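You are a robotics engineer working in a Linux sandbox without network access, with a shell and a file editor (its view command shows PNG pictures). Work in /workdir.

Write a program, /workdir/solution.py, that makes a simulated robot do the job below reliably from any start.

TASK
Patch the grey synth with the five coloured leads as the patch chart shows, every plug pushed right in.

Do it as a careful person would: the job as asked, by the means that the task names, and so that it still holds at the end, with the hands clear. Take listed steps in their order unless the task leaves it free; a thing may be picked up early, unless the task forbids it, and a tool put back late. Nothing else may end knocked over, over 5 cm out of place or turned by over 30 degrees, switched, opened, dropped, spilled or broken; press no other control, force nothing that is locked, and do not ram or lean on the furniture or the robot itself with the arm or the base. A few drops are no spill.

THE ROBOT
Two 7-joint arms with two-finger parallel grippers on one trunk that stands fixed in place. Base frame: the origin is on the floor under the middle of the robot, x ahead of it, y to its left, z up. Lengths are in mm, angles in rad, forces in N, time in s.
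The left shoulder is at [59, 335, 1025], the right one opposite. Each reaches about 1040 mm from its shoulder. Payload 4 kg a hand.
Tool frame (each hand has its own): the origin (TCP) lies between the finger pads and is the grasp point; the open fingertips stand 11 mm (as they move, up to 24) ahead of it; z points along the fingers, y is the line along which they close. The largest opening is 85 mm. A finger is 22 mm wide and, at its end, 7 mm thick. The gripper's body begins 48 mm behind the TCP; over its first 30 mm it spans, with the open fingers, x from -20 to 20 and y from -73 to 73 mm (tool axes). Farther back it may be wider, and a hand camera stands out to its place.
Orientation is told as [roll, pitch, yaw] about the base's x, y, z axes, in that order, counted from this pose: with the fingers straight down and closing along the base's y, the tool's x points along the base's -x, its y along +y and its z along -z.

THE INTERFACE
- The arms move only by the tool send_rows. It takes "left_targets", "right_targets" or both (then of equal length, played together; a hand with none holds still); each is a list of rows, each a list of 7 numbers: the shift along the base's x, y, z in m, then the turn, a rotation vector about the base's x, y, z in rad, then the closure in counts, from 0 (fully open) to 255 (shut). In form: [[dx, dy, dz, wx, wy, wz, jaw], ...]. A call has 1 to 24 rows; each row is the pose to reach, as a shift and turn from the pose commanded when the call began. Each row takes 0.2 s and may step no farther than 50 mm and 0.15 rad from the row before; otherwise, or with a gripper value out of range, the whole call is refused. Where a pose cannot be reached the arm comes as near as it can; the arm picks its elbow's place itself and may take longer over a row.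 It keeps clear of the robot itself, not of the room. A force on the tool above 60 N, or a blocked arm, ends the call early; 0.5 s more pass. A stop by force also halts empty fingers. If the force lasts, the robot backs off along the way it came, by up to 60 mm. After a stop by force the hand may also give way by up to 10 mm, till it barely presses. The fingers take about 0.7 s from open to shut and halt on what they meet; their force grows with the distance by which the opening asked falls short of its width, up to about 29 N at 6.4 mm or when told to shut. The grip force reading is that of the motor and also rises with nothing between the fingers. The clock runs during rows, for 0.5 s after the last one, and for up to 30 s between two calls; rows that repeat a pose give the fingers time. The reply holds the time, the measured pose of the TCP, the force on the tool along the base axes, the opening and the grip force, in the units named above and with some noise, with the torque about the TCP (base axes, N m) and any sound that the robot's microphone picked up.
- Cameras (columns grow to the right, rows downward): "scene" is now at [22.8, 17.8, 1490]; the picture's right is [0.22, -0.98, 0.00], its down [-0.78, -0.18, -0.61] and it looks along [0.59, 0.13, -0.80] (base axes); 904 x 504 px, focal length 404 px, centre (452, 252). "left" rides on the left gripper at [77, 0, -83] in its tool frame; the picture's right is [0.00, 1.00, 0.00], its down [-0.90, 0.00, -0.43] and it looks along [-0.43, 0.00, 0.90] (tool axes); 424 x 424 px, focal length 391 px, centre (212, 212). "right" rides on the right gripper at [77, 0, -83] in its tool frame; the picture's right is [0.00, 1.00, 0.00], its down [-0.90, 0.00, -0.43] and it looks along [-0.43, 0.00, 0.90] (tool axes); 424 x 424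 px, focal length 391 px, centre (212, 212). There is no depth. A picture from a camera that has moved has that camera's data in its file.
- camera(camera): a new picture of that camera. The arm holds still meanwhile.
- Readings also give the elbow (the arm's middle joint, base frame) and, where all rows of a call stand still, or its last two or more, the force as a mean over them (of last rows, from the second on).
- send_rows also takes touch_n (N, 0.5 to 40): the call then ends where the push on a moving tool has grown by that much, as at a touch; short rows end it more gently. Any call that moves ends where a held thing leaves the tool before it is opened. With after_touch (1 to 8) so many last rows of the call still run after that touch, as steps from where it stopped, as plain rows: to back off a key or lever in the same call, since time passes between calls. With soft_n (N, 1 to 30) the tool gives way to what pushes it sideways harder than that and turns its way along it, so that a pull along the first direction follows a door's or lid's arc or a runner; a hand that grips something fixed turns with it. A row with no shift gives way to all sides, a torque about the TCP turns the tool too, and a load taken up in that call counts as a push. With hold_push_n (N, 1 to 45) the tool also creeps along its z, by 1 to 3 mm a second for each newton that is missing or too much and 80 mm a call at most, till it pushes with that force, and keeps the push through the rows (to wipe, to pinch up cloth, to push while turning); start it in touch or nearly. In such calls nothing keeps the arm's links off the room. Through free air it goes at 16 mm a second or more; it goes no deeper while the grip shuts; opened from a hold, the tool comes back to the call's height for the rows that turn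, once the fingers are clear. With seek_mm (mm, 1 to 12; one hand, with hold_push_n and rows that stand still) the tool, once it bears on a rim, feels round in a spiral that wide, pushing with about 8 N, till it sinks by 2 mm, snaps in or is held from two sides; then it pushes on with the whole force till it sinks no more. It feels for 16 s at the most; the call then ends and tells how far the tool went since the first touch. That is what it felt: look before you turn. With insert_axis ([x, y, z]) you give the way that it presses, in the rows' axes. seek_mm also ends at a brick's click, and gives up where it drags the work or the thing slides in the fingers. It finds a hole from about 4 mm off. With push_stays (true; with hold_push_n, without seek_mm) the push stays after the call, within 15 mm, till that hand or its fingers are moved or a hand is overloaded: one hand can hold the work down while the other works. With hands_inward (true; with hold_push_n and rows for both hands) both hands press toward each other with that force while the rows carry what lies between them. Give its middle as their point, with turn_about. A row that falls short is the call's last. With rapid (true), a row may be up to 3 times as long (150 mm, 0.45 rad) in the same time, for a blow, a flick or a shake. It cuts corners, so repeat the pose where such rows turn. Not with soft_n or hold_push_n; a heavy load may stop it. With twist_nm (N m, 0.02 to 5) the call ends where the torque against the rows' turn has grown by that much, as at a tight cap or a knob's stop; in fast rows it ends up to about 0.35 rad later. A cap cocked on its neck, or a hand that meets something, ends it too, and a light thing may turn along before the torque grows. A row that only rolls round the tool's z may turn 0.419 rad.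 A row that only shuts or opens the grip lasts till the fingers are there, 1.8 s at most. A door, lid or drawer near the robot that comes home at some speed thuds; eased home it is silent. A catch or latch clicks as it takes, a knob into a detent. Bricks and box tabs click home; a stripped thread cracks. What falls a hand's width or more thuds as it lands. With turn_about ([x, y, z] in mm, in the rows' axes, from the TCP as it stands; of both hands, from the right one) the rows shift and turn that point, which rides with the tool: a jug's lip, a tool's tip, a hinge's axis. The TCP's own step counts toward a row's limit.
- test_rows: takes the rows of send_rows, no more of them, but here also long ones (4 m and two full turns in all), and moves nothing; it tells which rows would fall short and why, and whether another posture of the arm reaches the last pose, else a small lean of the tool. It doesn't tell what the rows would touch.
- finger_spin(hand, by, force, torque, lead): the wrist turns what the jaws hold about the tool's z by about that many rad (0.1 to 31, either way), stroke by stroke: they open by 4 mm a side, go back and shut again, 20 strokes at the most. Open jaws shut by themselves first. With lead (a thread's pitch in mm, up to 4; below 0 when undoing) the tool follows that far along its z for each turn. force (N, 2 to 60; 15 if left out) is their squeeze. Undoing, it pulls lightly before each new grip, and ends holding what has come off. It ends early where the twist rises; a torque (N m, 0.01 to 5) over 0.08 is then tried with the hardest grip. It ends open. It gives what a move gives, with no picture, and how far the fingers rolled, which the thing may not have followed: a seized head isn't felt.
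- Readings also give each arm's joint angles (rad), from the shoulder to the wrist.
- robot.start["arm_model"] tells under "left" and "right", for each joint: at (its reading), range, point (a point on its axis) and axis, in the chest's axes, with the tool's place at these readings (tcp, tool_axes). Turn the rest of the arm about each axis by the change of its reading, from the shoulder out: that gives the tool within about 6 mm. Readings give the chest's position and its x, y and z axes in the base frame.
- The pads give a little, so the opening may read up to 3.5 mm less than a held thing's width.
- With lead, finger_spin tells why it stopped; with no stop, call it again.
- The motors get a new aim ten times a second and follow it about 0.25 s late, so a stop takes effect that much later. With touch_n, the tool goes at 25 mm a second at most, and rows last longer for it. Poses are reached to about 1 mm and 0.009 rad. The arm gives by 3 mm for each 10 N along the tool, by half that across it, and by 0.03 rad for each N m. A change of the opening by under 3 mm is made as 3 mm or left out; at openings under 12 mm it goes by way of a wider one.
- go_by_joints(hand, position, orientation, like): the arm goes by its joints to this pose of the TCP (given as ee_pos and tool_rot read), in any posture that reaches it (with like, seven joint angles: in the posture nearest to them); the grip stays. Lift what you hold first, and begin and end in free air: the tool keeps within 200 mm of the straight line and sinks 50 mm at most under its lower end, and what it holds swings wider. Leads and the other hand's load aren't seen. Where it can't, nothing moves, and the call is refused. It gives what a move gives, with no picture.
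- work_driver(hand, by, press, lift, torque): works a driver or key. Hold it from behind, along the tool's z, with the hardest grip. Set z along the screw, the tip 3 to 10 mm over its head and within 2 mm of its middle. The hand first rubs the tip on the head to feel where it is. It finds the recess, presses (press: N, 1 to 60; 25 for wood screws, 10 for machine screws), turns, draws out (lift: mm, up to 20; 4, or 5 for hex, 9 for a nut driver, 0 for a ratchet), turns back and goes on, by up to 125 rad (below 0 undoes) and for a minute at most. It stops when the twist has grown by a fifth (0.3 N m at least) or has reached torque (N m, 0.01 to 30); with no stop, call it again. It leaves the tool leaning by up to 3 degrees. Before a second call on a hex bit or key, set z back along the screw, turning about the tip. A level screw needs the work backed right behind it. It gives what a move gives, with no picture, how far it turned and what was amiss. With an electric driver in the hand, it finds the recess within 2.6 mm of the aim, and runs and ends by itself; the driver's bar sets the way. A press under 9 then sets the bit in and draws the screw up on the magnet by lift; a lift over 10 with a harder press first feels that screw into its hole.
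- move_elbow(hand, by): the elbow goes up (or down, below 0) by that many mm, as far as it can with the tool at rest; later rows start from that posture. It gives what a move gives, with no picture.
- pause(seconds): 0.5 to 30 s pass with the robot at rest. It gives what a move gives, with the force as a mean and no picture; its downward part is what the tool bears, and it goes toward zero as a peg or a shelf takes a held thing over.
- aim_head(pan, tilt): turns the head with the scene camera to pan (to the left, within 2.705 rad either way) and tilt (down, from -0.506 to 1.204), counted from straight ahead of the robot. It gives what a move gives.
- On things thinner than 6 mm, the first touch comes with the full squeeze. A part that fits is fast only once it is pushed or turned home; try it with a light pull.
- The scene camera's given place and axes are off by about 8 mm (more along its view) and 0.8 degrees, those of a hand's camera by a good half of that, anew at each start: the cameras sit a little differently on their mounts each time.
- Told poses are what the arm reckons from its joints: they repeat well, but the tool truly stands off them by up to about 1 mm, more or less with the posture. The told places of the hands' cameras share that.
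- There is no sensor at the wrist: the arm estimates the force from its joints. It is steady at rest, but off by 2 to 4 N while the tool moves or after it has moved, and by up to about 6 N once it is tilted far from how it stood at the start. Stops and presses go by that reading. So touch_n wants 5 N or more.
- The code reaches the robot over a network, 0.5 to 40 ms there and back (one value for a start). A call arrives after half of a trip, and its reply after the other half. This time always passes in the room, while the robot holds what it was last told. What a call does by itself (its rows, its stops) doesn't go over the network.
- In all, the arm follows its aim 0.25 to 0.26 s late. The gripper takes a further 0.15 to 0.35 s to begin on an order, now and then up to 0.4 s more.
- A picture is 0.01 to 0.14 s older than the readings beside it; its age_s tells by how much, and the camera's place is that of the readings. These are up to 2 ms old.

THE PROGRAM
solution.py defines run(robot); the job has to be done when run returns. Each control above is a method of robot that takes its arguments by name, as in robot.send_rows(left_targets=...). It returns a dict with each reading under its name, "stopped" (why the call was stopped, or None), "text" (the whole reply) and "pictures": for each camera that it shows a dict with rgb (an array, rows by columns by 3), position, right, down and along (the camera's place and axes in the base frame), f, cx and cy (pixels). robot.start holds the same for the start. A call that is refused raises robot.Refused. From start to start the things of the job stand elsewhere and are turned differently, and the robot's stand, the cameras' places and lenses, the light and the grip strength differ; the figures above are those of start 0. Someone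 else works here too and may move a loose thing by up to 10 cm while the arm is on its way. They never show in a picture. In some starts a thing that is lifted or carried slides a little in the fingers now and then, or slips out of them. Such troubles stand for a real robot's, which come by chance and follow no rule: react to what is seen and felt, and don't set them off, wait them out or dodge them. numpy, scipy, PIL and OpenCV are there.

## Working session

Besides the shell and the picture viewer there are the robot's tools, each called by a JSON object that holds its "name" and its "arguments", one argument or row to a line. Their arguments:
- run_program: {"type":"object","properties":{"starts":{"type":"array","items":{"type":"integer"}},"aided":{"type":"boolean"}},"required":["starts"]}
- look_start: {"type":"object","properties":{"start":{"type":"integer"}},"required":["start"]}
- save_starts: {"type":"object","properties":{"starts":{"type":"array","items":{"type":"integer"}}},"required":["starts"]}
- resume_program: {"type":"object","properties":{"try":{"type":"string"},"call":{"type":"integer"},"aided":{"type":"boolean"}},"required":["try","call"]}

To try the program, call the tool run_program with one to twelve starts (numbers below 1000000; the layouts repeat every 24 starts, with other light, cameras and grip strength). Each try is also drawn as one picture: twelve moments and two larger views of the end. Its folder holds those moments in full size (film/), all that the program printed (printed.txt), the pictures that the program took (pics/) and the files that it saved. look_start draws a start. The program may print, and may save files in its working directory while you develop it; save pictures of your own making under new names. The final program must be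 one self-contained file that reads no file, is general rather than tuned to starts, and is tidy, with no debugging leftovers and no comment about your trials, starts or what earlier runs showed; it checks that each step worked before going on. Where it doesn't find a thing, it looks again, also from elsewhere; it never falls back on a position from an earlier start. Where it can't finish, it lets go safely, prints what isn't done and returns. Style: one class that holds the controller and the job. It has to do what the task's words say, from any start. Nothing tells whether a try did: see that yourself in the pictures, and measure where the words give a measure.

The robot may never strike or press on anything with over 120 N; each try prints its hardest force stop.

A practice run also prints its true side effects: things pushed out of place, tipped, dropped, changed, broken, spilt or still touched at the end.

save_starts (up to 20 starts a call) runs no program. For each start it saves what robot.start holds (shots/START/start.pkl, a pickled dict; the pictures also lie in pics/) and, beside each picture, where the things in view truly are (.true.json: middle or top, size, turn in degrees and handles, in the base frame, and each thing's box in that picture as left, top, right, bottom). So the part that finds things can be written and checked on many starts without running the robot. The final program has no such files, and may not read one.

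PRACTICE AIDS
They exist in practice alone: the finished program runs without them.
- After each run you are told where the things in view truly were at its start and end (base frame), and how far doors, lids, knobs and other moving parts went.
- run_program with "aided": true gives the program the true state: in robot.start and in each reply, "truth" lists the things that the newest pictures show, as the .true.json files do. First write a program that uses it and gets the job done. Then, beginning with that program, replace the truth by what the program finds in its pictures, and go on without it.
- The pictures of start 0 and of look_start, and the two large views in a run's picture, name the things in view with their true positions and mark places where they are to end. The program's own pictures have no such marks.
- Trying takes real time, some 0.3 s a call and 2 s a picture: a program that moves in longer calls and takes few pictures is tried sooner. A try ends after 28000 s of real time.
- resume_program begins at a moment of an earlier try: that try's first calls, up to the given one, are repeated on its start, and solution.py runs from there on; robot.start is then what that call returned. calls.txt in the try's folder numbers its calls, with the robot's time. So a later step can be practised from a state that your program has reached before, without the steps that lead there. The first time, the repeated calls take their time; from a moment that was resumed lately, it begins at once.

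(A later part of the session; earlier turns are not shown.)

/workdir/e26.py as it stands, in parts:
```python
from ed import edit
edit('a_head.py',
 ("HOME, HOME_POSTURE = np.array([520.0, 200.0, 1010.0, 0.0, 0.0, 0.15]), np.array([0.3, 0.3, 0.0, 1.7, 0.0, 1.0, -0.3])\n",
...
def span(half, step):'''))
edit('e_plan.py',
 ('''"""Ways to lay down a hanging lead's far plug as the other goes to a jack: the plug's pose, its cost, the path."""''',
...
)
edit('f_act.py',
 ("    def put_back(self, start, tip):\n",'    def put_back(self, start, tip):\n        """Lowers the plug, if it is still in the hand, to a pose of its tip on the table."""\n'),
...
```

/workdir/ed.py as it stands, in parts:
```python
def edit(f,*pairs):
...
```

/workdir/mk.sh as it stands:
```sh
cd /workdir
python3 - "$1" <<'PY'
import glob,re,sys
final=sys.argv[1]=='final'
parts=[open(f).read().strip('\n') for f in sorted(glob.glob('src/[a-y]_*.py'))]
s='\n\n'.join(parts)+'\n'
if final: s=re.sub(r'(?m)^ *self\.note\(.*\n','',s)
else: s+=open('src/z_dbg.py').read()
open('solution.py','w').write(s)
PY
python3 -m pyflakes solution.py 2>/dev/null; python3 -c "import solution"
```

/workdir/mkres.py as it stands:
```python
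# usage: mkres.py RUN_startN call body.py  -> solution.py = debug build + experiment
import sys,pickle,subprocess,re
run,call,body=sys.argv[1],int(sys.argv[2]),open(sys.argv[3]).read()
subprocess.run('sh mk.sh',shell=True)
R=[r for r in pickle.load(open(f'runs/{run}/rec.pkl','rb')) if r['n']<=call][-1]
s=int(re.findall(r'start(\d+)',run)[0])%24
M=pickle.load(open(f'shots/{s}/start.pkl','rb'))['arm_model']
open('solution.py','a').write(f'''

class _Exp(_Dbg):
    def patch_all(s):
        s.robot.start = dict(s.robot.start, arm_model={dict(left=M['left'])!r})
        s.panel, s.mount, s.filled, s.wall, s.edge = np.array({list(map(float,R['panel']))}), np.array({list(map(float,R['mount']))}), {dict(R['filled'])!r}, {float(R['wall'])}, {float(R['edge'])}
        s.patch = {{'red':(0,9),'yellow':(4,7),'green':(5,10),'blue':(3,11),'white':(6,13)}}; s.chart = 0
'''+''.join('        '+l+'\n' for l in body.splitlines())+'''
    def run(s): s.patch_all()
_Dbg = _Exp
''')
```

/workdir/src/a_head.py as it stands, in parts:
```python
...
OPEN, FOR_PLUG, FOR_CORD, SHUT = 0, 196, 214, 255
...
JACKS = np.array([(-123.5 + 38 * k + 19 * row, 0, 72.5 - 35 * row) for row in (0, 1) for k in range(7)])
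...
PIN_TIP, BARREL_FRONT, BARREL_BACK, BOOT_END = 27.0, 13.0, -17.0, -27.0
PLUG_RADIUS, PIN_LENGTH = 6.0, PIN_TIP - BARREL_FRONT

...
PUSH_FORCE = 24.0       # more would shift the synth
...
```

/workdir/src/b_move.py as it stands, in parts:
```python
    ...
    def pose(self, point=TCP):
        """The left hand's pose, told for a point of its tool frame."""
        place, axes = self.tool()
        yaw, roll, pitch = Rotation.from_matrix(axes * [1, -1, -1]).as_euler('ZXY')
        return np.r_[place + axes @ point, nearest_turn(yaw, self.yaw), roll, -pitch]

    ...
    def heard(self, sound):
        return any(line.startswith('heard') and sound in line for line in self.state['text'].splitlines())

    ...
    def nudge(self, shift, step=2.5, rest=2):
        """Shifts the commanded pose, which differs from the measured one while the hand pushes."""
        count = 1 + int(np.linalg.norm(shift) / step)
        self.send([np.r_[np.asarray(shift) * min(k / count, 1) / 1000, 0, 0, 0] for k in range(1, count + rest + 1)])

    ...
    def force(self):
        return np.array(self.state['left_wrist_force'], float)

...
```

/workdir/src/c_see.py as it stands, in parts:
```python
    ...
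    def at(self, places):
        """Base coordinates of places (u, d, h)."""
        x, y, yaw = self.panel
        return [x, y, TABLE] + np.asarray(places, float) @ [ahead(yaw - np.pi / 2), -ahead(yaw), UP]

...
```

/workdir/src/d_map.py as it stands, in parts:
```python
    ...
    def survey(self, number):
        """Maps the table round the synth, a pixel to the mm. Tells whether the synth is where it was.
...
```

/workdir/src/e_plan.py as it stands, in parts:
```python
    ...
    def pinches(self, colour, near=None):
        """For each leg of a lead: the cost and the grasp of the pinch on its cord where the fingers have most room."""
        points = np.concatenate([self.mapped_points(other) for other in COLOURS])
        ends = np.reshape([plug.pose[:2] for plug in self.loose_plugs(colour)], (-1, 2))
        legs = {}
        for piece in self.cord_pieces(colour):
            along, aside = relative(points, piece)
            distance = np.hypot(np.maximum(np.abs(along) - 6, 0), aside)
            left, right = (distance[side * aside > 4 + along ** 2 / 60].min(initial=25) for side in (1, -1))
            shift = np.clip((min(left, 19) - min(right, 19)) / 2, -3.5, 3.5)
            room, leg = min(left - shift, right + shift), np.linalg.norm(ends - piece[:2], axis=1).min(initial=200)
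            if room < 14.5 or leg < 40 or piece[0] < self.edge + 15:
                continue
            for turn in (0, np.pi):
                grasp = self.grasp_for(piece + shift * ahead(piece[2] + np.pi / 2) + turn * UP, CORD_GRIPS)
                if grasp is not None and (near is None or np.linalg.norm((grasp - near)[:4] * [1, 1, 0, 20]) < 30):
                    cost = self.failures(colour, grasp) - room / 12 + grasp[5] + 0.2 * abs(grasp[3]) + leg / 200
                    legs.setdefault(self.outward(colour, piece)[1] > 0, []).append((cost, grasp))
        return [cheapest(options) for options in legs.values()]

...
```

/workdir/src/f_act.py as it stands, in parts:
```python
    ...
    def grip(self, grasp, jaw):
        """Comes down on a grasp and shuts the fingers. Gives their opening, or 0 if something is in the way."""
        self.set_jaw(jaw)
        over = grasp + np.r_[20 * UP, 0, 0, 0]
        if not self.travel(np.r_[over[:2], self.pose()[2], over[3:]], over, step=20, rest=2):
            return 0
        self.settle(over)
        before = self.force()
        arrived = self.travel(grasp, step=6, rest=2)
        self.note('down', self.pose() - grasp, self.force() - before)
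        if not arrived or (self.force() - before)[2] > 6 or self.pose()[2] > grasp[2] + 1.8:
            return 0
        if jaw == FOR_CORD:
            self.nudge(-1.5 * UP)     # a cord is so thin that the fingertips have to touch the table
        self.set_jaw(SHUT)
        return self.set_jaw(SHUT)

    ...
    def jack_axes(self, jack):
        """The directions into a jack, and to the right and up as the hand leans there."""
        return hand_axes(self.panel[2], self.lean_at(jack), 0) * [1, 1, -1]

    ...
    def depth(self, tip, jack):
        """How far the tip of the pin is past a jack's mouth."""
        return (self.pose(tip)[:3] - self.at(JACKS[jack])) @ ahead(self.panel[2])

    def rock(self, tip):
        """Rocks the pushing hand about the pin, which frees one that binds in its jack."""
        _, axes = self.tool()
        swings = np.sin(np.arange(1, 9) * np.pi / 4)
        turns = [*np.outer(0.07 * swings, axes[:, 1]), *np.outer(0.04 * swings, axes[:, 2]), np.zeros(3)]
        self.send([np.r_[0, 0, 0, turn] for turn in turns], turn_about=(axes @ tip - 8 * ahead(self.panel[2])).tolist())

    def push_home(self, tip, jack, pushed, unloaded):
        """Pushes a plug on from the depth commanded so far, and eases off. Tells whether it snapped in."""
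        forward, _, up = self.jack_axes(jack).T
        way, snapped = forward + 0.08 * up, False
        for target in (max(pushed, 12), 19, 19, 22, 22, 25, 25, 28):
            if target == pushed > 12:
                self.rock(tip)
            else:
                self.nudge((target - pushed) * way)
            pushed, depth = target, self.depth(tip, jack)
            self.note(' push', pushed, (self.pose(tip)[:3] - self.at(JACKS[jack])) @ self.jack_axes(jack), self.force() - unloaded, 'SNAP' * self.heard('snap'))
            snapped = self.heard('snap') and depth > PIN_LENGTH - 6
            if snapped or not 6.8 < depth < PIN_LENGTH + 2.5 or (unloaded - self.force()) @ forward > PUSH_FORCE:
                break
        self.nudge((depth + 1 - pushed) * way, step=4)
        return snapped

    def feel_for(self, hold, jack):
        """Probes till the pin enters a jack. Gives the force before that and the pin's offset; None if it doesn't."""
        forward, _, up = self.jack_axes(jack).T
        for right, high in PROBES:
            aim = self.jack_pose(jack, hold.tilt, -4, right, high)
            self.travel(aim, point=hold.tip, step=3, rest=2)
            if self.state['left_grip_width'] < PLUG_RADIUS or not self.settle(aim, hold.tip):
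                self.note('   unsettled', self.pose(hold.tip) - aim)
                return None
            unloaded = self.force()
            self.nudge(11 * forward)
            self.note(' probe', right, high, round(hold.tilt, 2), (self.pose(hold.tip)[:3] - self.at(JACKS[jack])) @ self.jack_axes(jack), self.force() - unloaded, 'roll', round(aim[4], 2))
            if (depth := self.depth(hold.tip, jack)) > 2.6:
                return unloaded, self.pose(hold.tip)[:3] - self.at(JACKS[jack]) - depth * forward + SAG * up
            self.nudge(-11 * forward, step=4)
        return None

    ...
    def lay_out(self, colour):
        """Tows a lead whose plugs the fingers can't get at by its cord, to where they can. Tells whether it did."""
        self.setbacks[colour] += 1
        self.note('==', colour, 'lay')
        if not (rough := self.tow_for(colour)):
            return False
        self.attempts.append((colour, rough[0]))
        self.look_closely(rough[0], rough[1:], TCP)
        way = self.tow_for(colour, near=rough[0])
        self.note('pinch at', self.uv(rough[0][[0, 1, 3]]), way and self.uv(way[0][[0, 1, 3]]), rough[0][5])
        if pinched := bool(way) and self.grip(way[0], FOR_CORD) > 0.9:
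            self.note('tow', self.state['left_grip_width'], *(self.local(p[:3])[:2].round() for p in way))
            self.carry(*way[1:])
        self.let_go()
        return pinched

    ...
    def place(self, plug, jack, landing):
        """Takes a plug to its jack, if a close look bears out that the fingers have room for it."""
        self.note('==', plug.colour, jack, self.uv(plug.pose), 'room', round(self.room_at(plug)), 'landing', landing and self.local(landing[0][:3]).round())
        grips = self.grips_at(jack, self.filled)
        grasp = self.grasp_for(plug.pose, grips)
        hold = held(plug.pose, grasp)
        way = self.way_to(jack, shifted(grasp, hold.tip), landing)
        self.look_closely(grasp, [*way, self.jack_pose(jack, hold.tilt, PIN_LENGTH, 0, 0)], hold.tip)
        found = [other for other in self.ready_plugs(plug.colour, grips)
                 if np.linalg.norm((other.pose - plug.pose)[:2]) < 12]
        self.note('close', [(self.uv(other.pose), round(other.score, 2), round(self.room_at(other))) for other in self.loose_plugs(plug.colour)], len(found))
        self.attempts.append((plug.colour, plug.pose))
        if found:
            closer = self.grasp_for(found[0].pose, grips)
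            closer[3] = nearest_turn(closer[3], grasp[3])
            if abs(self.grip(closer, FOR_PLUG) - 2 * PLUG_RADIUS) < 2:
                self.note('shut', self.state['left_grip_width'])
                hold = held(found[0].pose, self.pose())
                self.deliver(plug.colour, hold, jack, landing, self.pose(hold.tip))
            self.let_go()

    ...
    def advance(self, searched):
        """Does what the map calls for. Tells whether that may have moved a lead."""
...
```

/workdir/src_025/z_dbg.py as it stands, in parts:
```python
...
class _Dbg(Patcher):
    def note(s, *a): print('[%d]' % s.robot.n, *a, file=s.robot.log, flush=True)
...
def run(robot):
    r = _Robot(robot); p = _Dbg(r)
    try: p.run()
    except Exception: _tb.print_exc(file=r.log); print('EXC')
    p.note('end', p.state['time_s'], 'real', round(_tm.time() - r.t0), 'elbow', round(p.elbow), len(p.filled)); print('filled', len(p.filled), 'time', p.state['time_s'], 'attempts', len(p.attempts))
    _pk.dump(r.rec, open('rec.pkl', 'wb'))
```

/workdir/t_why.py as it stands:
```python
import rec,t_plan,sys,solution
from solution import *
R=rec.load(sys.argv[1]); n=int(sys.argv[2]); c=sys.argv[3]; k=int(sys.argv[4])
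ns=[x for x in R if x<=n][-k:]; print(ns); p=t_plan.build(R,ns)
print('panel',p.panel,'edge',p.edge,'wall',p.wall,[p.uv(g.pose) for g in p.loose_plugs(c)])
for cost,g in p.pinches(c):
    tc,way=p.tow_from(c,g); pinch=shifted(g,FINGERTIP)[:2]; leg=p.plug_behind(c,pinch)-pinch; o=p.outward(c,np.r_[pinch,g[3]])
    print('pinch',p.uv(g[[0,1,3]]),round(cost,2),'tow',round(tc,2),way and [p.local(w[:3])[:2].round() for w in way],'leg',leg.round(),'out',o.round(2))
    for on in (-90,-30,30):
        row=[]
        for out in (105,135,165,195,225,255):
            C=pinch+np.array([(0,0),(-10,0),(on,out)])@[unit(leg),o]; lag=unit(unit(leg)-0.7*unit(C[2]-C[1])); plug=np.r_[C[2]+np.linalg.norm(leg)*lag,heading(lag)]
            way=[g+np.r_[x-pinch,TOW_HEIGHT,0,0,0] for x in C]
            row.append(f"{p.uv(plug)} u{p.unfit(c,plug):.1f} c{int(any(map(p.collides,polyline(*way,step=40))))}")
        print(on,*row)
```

```bash
cd /workdir && sh seg.sh 025_start68 400 425 130 | head -12; cat > e27.py <<'EOF'
from ed import edit
edit('f_act.py',
 ("""        for target in (max(pushed, 12), 19, 19, 22, 22, 25, 25, 28):
            if target == pushed > 12:
""","""        for target in np.repeat((12, 16, 19, 22, 25, 28), 2):
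            if target == pushed:
"""),
 ("            if snapped or not 6.8 < depth < PIN_LENGTH + 2.5 or (unloaded - self.force()) @ forward > PUSH_FORCE:\n",
  "            jammed = depth < target / 2 - 1.5 or (unloaded - self.force()) @ forward > PUSH_FORCE\n            if snapped or jammed or depth > PIN_LENGTH + 2.5:\n"),
 ("self.depth(hold.tip, jack)) > 2.6:","self.depth(hold.tip, jack)) > 3:"))
edit('e_plan.py',("if room < 14.5 or","if room < 11 or"))
EOF
PYTHONPATH=/workdir python3 e27.py; sh mk.sh; for a in "025_start68 289 red 3" "025_start68 299 red 3" "024_start67 394 white 3" "025_start61 363 white 3"; do python3 t_why.py $a | grep -E "pinch|panel" | cut -c1-170; done; sh seg.sh 025_start61 291 375 140 | grep -v -E "push|probe|follow|down"
```

```text
[400]  push 12 [ 2.94  0.55 -0.73] [-19.2   5.2   8.4] 
[404]    follow 4 0.04 [ 0.3   0.08 -0.02]
   [407] elbow [372.0, 408.0, 1295.9] [372.1, 380.1, 1302.1] [-0.3  0.4 -0.1] 
[411]  probe 0.0 0.0 0.39 [5.04 1.18 0.47] [-5.3  1.1  2. ] roll -0.52
[412]  push 12 [8.42 1.22 0.71] [-6.9  2.1  2.2] 
[413]  push 19 [14.15  1.21  0.83] [-10.8   1.2   3.1] SNAP
[424] loose R(-197, 172, 91)
[424] == red 0 (-197, 172, 91) room 100 landing None
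panel [711.06 157.05   0.03] edge 397.2215275723014 wall 485.00140328366336 [(51, 194, 154), (39, 188, 150)]
pinch (89, 127, -32) -0.73 tow 0.45 [array([ 89., 127.]), array([109.,  92.]), array([234., 146.])] leg [-68.  36.] out [-0.5  -0.87]
panel [711.06 157.05   0.03] edge 397.2215275723014 wall 485.00140328366336 [(51, 193, 155), (39, 188, 151)]
pinch (88, 126, -32) -0.89 tow 0.44 [array([ 88., 126.]), array([ 93., 117.]), array([232., 145.])] leg [-68.  35.] out [-0.5  -0.87]
pinch (81, 74, -8) -0.1 tow 0.7 [array([81., 74.]), array([85., 64.]), array([-102.,  108.])] leg [-121.   39.] out [0.1  0.99]
panel [601.92 104.21  -0.04] edge 344.1386648056034 wall 483.89626356368507 [(-165, 120, -109), (-179, 131, -112)]
pinch (-219, 119, 68) -0.77 tow 0.52 [array([-219.,  119.]), array([-229.,  116.]), array([-230.,  225.])] leg [-13. -40.] out [-0.91  0.41]
pinch (-211, 100, 74) -0.72 tow 0.44 [array([-211.,  100.]), array([-219.,   93.]), array([-240.,  -91.])] leg [-32. -31.] out [ 0.95 -0.31]
panel [711.65 130.99  -0.18] edge 383.6767960603207 wall 490.7853366959872 [(-188, 194, -25), (-172, 196, -9)]
pinch (-180, 245, -7) -1.77 tow 0.4 [array([-180.,  245.]), array([-182.,  255.]), array([-22., 296.])] leg [ 46. -17.] out [-0.31 -0.95]
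pinch (-205, 231, -31) -1.38 tow 1.9 [array([-205.,  231.]), array([-209.,  240.]), array([-52., 290.])] leg [ 33. -24.] out [0.67 0.74]
[291] loose W(9, 159, 44) W(40, 130, 38)
[291] == white lay
[293] pinch at (40, 194, 41) (49, 206, 41) 0.0
[301] tow 3.1 [ 49. 206.] [ 49. 206.] [ 55. 214.] [-54. 294.]
[314] loose W(33, 173, -3) W(-74, 262, 43)
[314] == white 13 (-74, 262, 43) room 23 landing [-71. 105. 360.]
[317] close [((-91, 244, 45), 1.0, 81), ((33, 173, -3), 0.99, 10)] 0
[326] loose W(33, 173, -2) W(-73, 263, 43)
[326] == white 13 (-73, 263, 43) room 25 landing [-71. 105. 360.]
[329] close [((-92, 244, 45), 1.0, 78), ((33, 173, -2), 1.0, 10)] 0
[338] loose W(33, 173, -1) W(-72, 264, 43)
[338] == white lay
[341] pinch at (32, 215, -1) (31, 234, 5) 0.0
[349] tow 3.1 [ 31. 234.] [ 31. 234.] [ 31. 244.] [-193.  252.]
   [352] elbow [349.8, 304.1, 1328.0] [326.0, 253.1, 1342.0] [ 0.1 -0.2 -0.1] 
[363] loose W(-188, 194, -25) W(-172, 196, -9)
[363] == white lay
[366] pinch at (-180, 245, -7) (-181, 263, -7) 0.0
[374] tow 3.6 [-181.  263.] [-181.  263.] [-182.  273.] [-51. 310.]
```

```bash
cd /workdir && cat > e28.py <<'EOF'
from ed import edit
edit('f_act.py',
 ("""        if not arrived or (self.force() - before)[2] > 6 or self.pose()[2] > grasp[2] + 1.8:
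            return 0
        if jaw == FOR_CORD:
""","""        on_a_cord = (self.force() - before)[2] > 6 or self.pose()[2] > grasp[2] + 1.8
        if not arrived or on_a_cord and jaw == FOR_PLUG:
            return 0
        if jaw == FOR_CORD and not on_a_cord:
"""),
 ("bool(way) and self.grip(way[0], FOR_CORD) > 0.9:","bool(way) and abs(self.grip(way[0], FOR_CORD) - 2 * CORD_RADIUS) < 2:"),
 ("""                 if np.linalg.norm((other.pose - plug.pose)[:2]) < 12]
""","""                 if np.linalg.norm((other.pose - plug.pose)[:2]) < 35 and np.cos((other.pose - plug.pose)[2]) > 0.8]
"""),
)
edit('a_head.py',("PLUG_RADIUS, PIN_LENGTH = 6.0, PIN_TIP - BARREL_FRONT","PLUG_RADIUS, CORD_RADIUS, PIN_LENGTH = 6.0, 1.45, PIN_TIP - BARREL_FRONT"))
EOF
PYTHONPATH=/workdir python3 e28.py; sed -i "s/round(p.elbow)/round(getattr(p, 'elbow', 0))/" src/z_dbg.py; cat > body.py <<'EOF'
s.yaw = s.pose()[3]; s.jaw = OPEN
searches = 0
for _ in range(8):
    if len(s.filled) == 10: break
    s.survey(searches % 4)
    searches = 0 if s.advance(searched=searches > 0) else searches + 1
EOF
grep -n "camera" runs/024_start67/calls.txt | awk -F: '$1>378 && $1<398' | tr '\n' ' '; python3 mkres.py 024_start67 394 body.py
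```

```text
389:389 825.1 s camera 391:391 827.3 s camera 394:394 830.7 s camera 397:397 834.8 s camera 
```

{"name": "resume_program", "arguments": {
  "try": "024_start67",
  "call": 394
}}

```text
start 67: the program ran to its end; ended at 1024 s after 95 calls; force stops 0; side effects: none; picture: runs/027_start67/film.png
truly, at the start (base frame, mm): green patch lead middle [516.0, 381.0, 733.0]; green plug middle [605.0, 353.0, 736.0], turned -120.0 degrees; green plug middle [584.0, 317.0, 736.0], turned -120.0 degrees; red patch lead middle [429.0, 256.0, 733.0]; red plug middle [522.0, 243.0, 736.0], turned -111.0 degrees; red plug middle [507.0, 204.0, 736.0], turned -111.0 degrees; white patch lead middle [450.0, 86.0, 733.0]; white plug middle [536.0, 125.0, 736.0], turned -78.0 degrees; white plug middle [544.0, 84.0, 736.0], turned -78.0 degrees; yellow patch lead middle [454.0, 8.0, 733.0]; yellow plug middle [542.0, 40.0, 736.0], turned -83.0 degrees; yellow plug middle [547.0, -2.0, 736.0], turned -83.0 degrees; blue patch lead middle [568.0, -125.0, 733.0]; blue plug middle [662.0, -127.0, 736.0], turned -104.0 degrees; blue plug middle [651.0, -168.0, 736.0], turned -104.0 degrees; patch synth middle [650.0, 102.0, 780.0], turned -92.0 degrees
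truly, at the end (base frame, mm): green patch lead middle [503.0, 68.0, 760.0]; green plug middle [589.0, 95.0, 767.0], turned -92.0 degrees; green plug middle [587.0, 38.0, 802.0], turned -92.0 degrees; red patch lead middle [512.0, 196.0, 762.0]; red plug middle [594.0, 228.0, 802.0], turned -92.0 degrees; red plug middle [590.0, 133.0, 767.0], turned -93.0 degrees; white patch lead middle [497.0, -5.0, 782.0]; white plug middle [583.0, -19.0, 767.0], turned -92.0 degrees; white plug middle [585.0, 0.0, 802.0], turned 88.0 degrees; yellow patch lead middle [508.0, 141.0, 764.0]; yellow plug middle [593.0, 209.0, 767.0], turned -92.0 degrees; yellow plug middle [588.0, 76.0, 802.0], turned -93.0 degrees; blue patch lead middle [507.0, 104.0, 765.0]; blue plug middle [587.0, 57.0, 767.0], turned 87.0 degrees; blue plug middle [590.0, 114.0, 802.0], turned -92.0 degrees; patch synth middle [651.0, 102.0, 780.0], turned -92.0 degrees
filled 10 time 1024.3 attempts 3
```

```bash
cd /workdir && grep -v -E "plan cost|posture" runs/027_start67/log.txt | cut -c1-140
```

```text
[6] loose W(-166, 120, -109) W(-179, 131, -112)
[6] == white lay
[9] pinch at (-219, 119, 68) (-225, 97, 68) 0.0
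[14] down [ 0.1   0.32  0.    0.   -0.   -0.  ] [-2.6 -0.6  1. ]
[17] tow 2.7 [-225.   97.] [-225.   97.] [-233.   91.] [-248.  -81.]
[29] loose W(-189, -55, -106) W(-243, 35, -150)
[29] == white 13 (-189, -55, -106) room 86 landing [-71. 105. 360.]
[32] close [((-189, -54, -105), 1.0, 85), ((-243, 35, -150), 1.0, 90)] 1
[38] down [-0.25  0.53  0.36 -0.   -0.   -0.  ] [-0.4  1.2  0.2]
[40] shut 12.1
[48]    follow 3 0.12 [ 0.49 -0.02 -0.1 ]
[54]  probe 0.0 0.0 0.26 [ 4.39  0.01 -0.32] [-5.9  0.6  0.4] roll 0.0
[55]  push 12 [ 8.36  0.07 -0.49] [-8.5  1.3  0.5] 
[56]  push 12 [ 9.04  0.1  -0.55] [-5.4 -1.4 -0.5] 
[57]  push 16 [ 9.31  0.1  -0.56] [-9.4 -0.9 -0.6] 
[58]  push 16 [12.91  0.1  -1.29] [-7.1 -1.2  0. ] SNAP
[67]    MISPREDICTED [ 0.2   0.07  0.09  2.14  0.11  0.42 -0.2 ] [-0.09  0.07 -0.22  2.13  0.18  0.43 -0.27]
[68] loose W(-42, 188, 90)
[68] == white 6 (-42, 188, 90) room 48 landing None
[70] close [((-40, 187, 89), 1.0, 49)] 1
[75] down [ 0.12 -0.09  0.06 -0.    0.   -0.  ] [ 0.4  3.6 -0.3]
[77] shut 12.1
[81]    follow 2 0.05 [ 0.56  0.22 -0.03]
[87]  probe 0.0 0.0 0.26 [ 3.39  0.3  -1.3 ] [-4.7 -1.1  1.8] roll 0.0
[88]  push 12 [ 7.7   0.15 -0.94] [-7.2 -0.5 -0.2] 
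[89]  push 12 [ 8.49  0.11 -0.77] [-7.4  0.2  3.2] 
[90]  push 16 [ 8.9   0.1  -0.71] [-12.    0.8   4.6] 
[91]  push 16 [13.19  0.37 -0.77] [-4.4  1.4 -1.1] SNAP
[95] end 1024.3 real 168 elbow -129 10
```

```bash
cd /workdir && cat runs/02[45]_start*/log.txt | grep SNAP | python3 -c "
import sys,re,numpy as np
D=np.array([[float(x) for x in re.findall(r'-?\d+\.?\d*',l)] for l in sys.stdin]); print(np.unique(D[:,1],return_counts=True)); print(np.histogram(D[:,2],np.arange(11,18,0.5))); print(np.percentile(D[:,5],[0,10,50,90,100]))"
cat > e29.py <<'EOF'
from ed import edit
edit('f_act.py',
 (("    def push_home(self","    def feel_for"),'''    def push_home(self, tip, jack, pushed, unloaded):
        """Pushes and rocks a plug on from the depth commanded so far, and eases off. Tells whether it snapped in.

        The snap comes a little before the end, so the push lasts till the plug goes no deeper.
        """
        forward, _, up = self.jack_axes(jack).T
        way, snapped, depth = forward + 0.08 * up, False, self.depth(tip, jack)
        for target in np.repeat((12, 16, 19.5, 22, 25, 28), 2):
            if target == pushed:
                self.rock(tip)
            else:
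                self.nudge((target - pushed) * way)
            pushed, before, depth = target, depth, self.depth(tip, jack)
            self.note(' push', pushed, (self.pose(tip)[:3] - self.at(JACKS[jack])) @ self.jack_axes(jack), self.force() - unloaded, 'SNAP' * self.heard('snap'))
            snapped |= self.heard('snap') and depth > PIN_LENGTH - 6
            home = snapped and pushed > depth + 4 and depth < before + 0.5
            jammed = depth < pushed / 2 - 1.5 or (unloaded - self.force()) @ forward > PUSH_FORCE
            if home or jammed or depth > PIN_LENGTH + 3:
                break
        self.nudge((depth + 1 - pushed) * way, step=4)
        return snapped

'''))
EOF
PYTHONPATH=/workdir python3 e29.py; python3 mkres.py 025_start68 289 body.py
```

```text
(array([19.]), array([240]))
(array([ 0,  0,  1,  3, 13, 40, 63, 77, 30, 12,  1,  0,  0]), array([11. , 11.5, 12. , 12.5, 13. , 13.5, 14. , 14.5, 15. , 15.5, 16. ,
       16.5, 17. , 17.5]))
[-13.2  -10.5   -8.2   -5.89  -2.7 ]
```

{"name": "resume_program", "arguments": {
  "try": "025_start68",
  "call": 289
}}

```text
start 68: the program ran to its end; ended at 765 s after 92 calls; force stops 0; side effects: none; picture: runs/028_start68/film.png
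truly, at the start (base frame, mm): green patch lead middle [514.0, 380.0, 733.0]; green plug middle [607.0, 371.0, 736.0], turned -108.0 degrees; green plug middle [594.0, 331.0, 736.0], turned -108.0 degrees; red patch lead middle [558.0, 203.0, 734.0]; red plug middle [639.0, 252.0, 736.0], turned -72.0 degrees; red plug middle [651.0, 211.0, 736.0], turned -70.0 degrees; white patch lead middle [569.0, 195.0, 735.0]; white plug middle [658.0, 161.0, 736.0], turned -121.0 degrees; white plug middle [629.0, 126.0, 736.0], turned -127.0 degrees; yellow patch lead middle [468.0, -17.0, 733.0]; yellow plug middle [527.0, 57.0, 736.0], turned -52.0 degrees; yellow plug middle [553.0, 24.0, 736.0], turned -52.0 degrees; blue patch lead middle [566.0, -61.0, 733.0]; blue plug middle [648.0, -15.0, 736.0], turned -74.0 degrees; blue plug middle [660.0, -55.0, 736.0], turned -74.0 degrees; model head middle [511.0, -255.0, 740.0], turned -60.0 degrees
truly, at the end (base frame, mm): green patch lead middle [610.0, 116.0, 772.0]; green plug middle [700.0, 89.0, 802.0], turned -88.0 degrees; green plug middle [699.0, 146.0, 767.0], turned 92.0 degrees; red patch lead middle [611.0, 236.0, 768.0]; red plug middle [697.0, 184.0, 767.0], turned 92.0 degrees; red plug middle [695.0, 279.0, 802.0], turned 92.0 degrees; white patch lead middle [618.0, 50.0, 770.0]; white plug middle [702.0, 32.0, 767.0], turned -88.0 degrees; white plug middle [701.0, 51.0, 802.0], turned -88.0 degrees; yellow patch lead middle [616.0, 183.0, 764.0]; yellow plug middle [695.0, 260.0, 767.0], turned -88.0 degrees; yellow plug middle [699.0, 127.0, 802.0], turned -88.0 degrees; blue patch lead middle [614.0, 146.0, 779.0]; blue plug middle [700.0, 108.0, 767.0], turned -89.0 degrees; blue plug middle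 [698.0, 165.0, 802.0], turned 92.0 degrees; patch synth middle [760.0, 158.0, 780.0], turned -88.0 degrees
filled 10 time 764.9 attempts 3
```

```bash
cd /workdir && grep -v -E "plan cost|posture|follow|down" runs/028_start68/log.txt | cut -c1-130; sh mk.sh; rm -rf src_029; cp -r src src_029
```

```text
[6] loose R(51, 194, 154) R(39, 188, 150)
[6] == red lay
[8] pinch at (85, 133, -32) (72, 156, -26) 0.0
[15] tow 2.8 [ 72. 156.] [ 72. 156.] [ 77. 147.] [209. 188.]
[27] loose R(110, 208, 170) R(201, 207, -142)
[27] == red 9 (201, 207, -142) room 79 landing [-223.  105.  360.]
[30] close [((202, 206, -143), 1.0, 78), ((111, 208, 170), 0.91, 58)] 1
[37] shut 12.0
[52]  probe 0.0 0.0 0.26 [ 4.62  0.83 -0.61] [-6.5 -0.2 -1.1] roll -0.52
[53]  push 12.0 [ 8.35  0.9  -0.73] [-6.1 -1.   0.3] 
[54]  push 12.0 [ 9.22  0.76 -0.71] [-3.1 -1.2  0.3] 
[55]  push 16.0 [ 9.78  0.63 -0.73] [-11.1  -0.8   2.1] 
[56]  push 16.0 [14.07  0.67 -0.74] [-3.4 -3.1 -0.1] SNAP
[57]  push 19.5 [14.15  0.71 -0.71] [-9.7 -2.8  1. ] 
[68] loose R(-194, 180, 99)
[68] == red 0 (-194, 180, 99) room 100 landing None
[70] close [((-194, 181, 99), 0.99, 100)] 1
[75] shut 12.0
[82]  probe 0.0 0.0 0.26 [ 5.24  1.27 -0.74] [-3.6 -1.2 -1.4] roll 0.0
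[83]  push 12.0 [ 9.23  1.16 -0.57] [-3.4 -2.2 -0.4] 
[84]  push 12.0 [ 9.68  1.15 -0.72] [-2.8 -0.6 -0.6] 
[85]  push 16.0 [10.55  1.23 -0.72] [-9.7 -1.   2. ] 
[86]  push 16.0 [13.7   1.04 -1.08] [-4.5 -0.9 -1.9] 
[87]  push 19.5 [15.3   1.07 -1.26] [-5.9  0.1 -1.4] SNAP
[88]  push 19.5 [15.4   1.05 -1.26] [-6.5  0.1  0.4] 
[92] end 764.9 real 187 elbow -113 10
```

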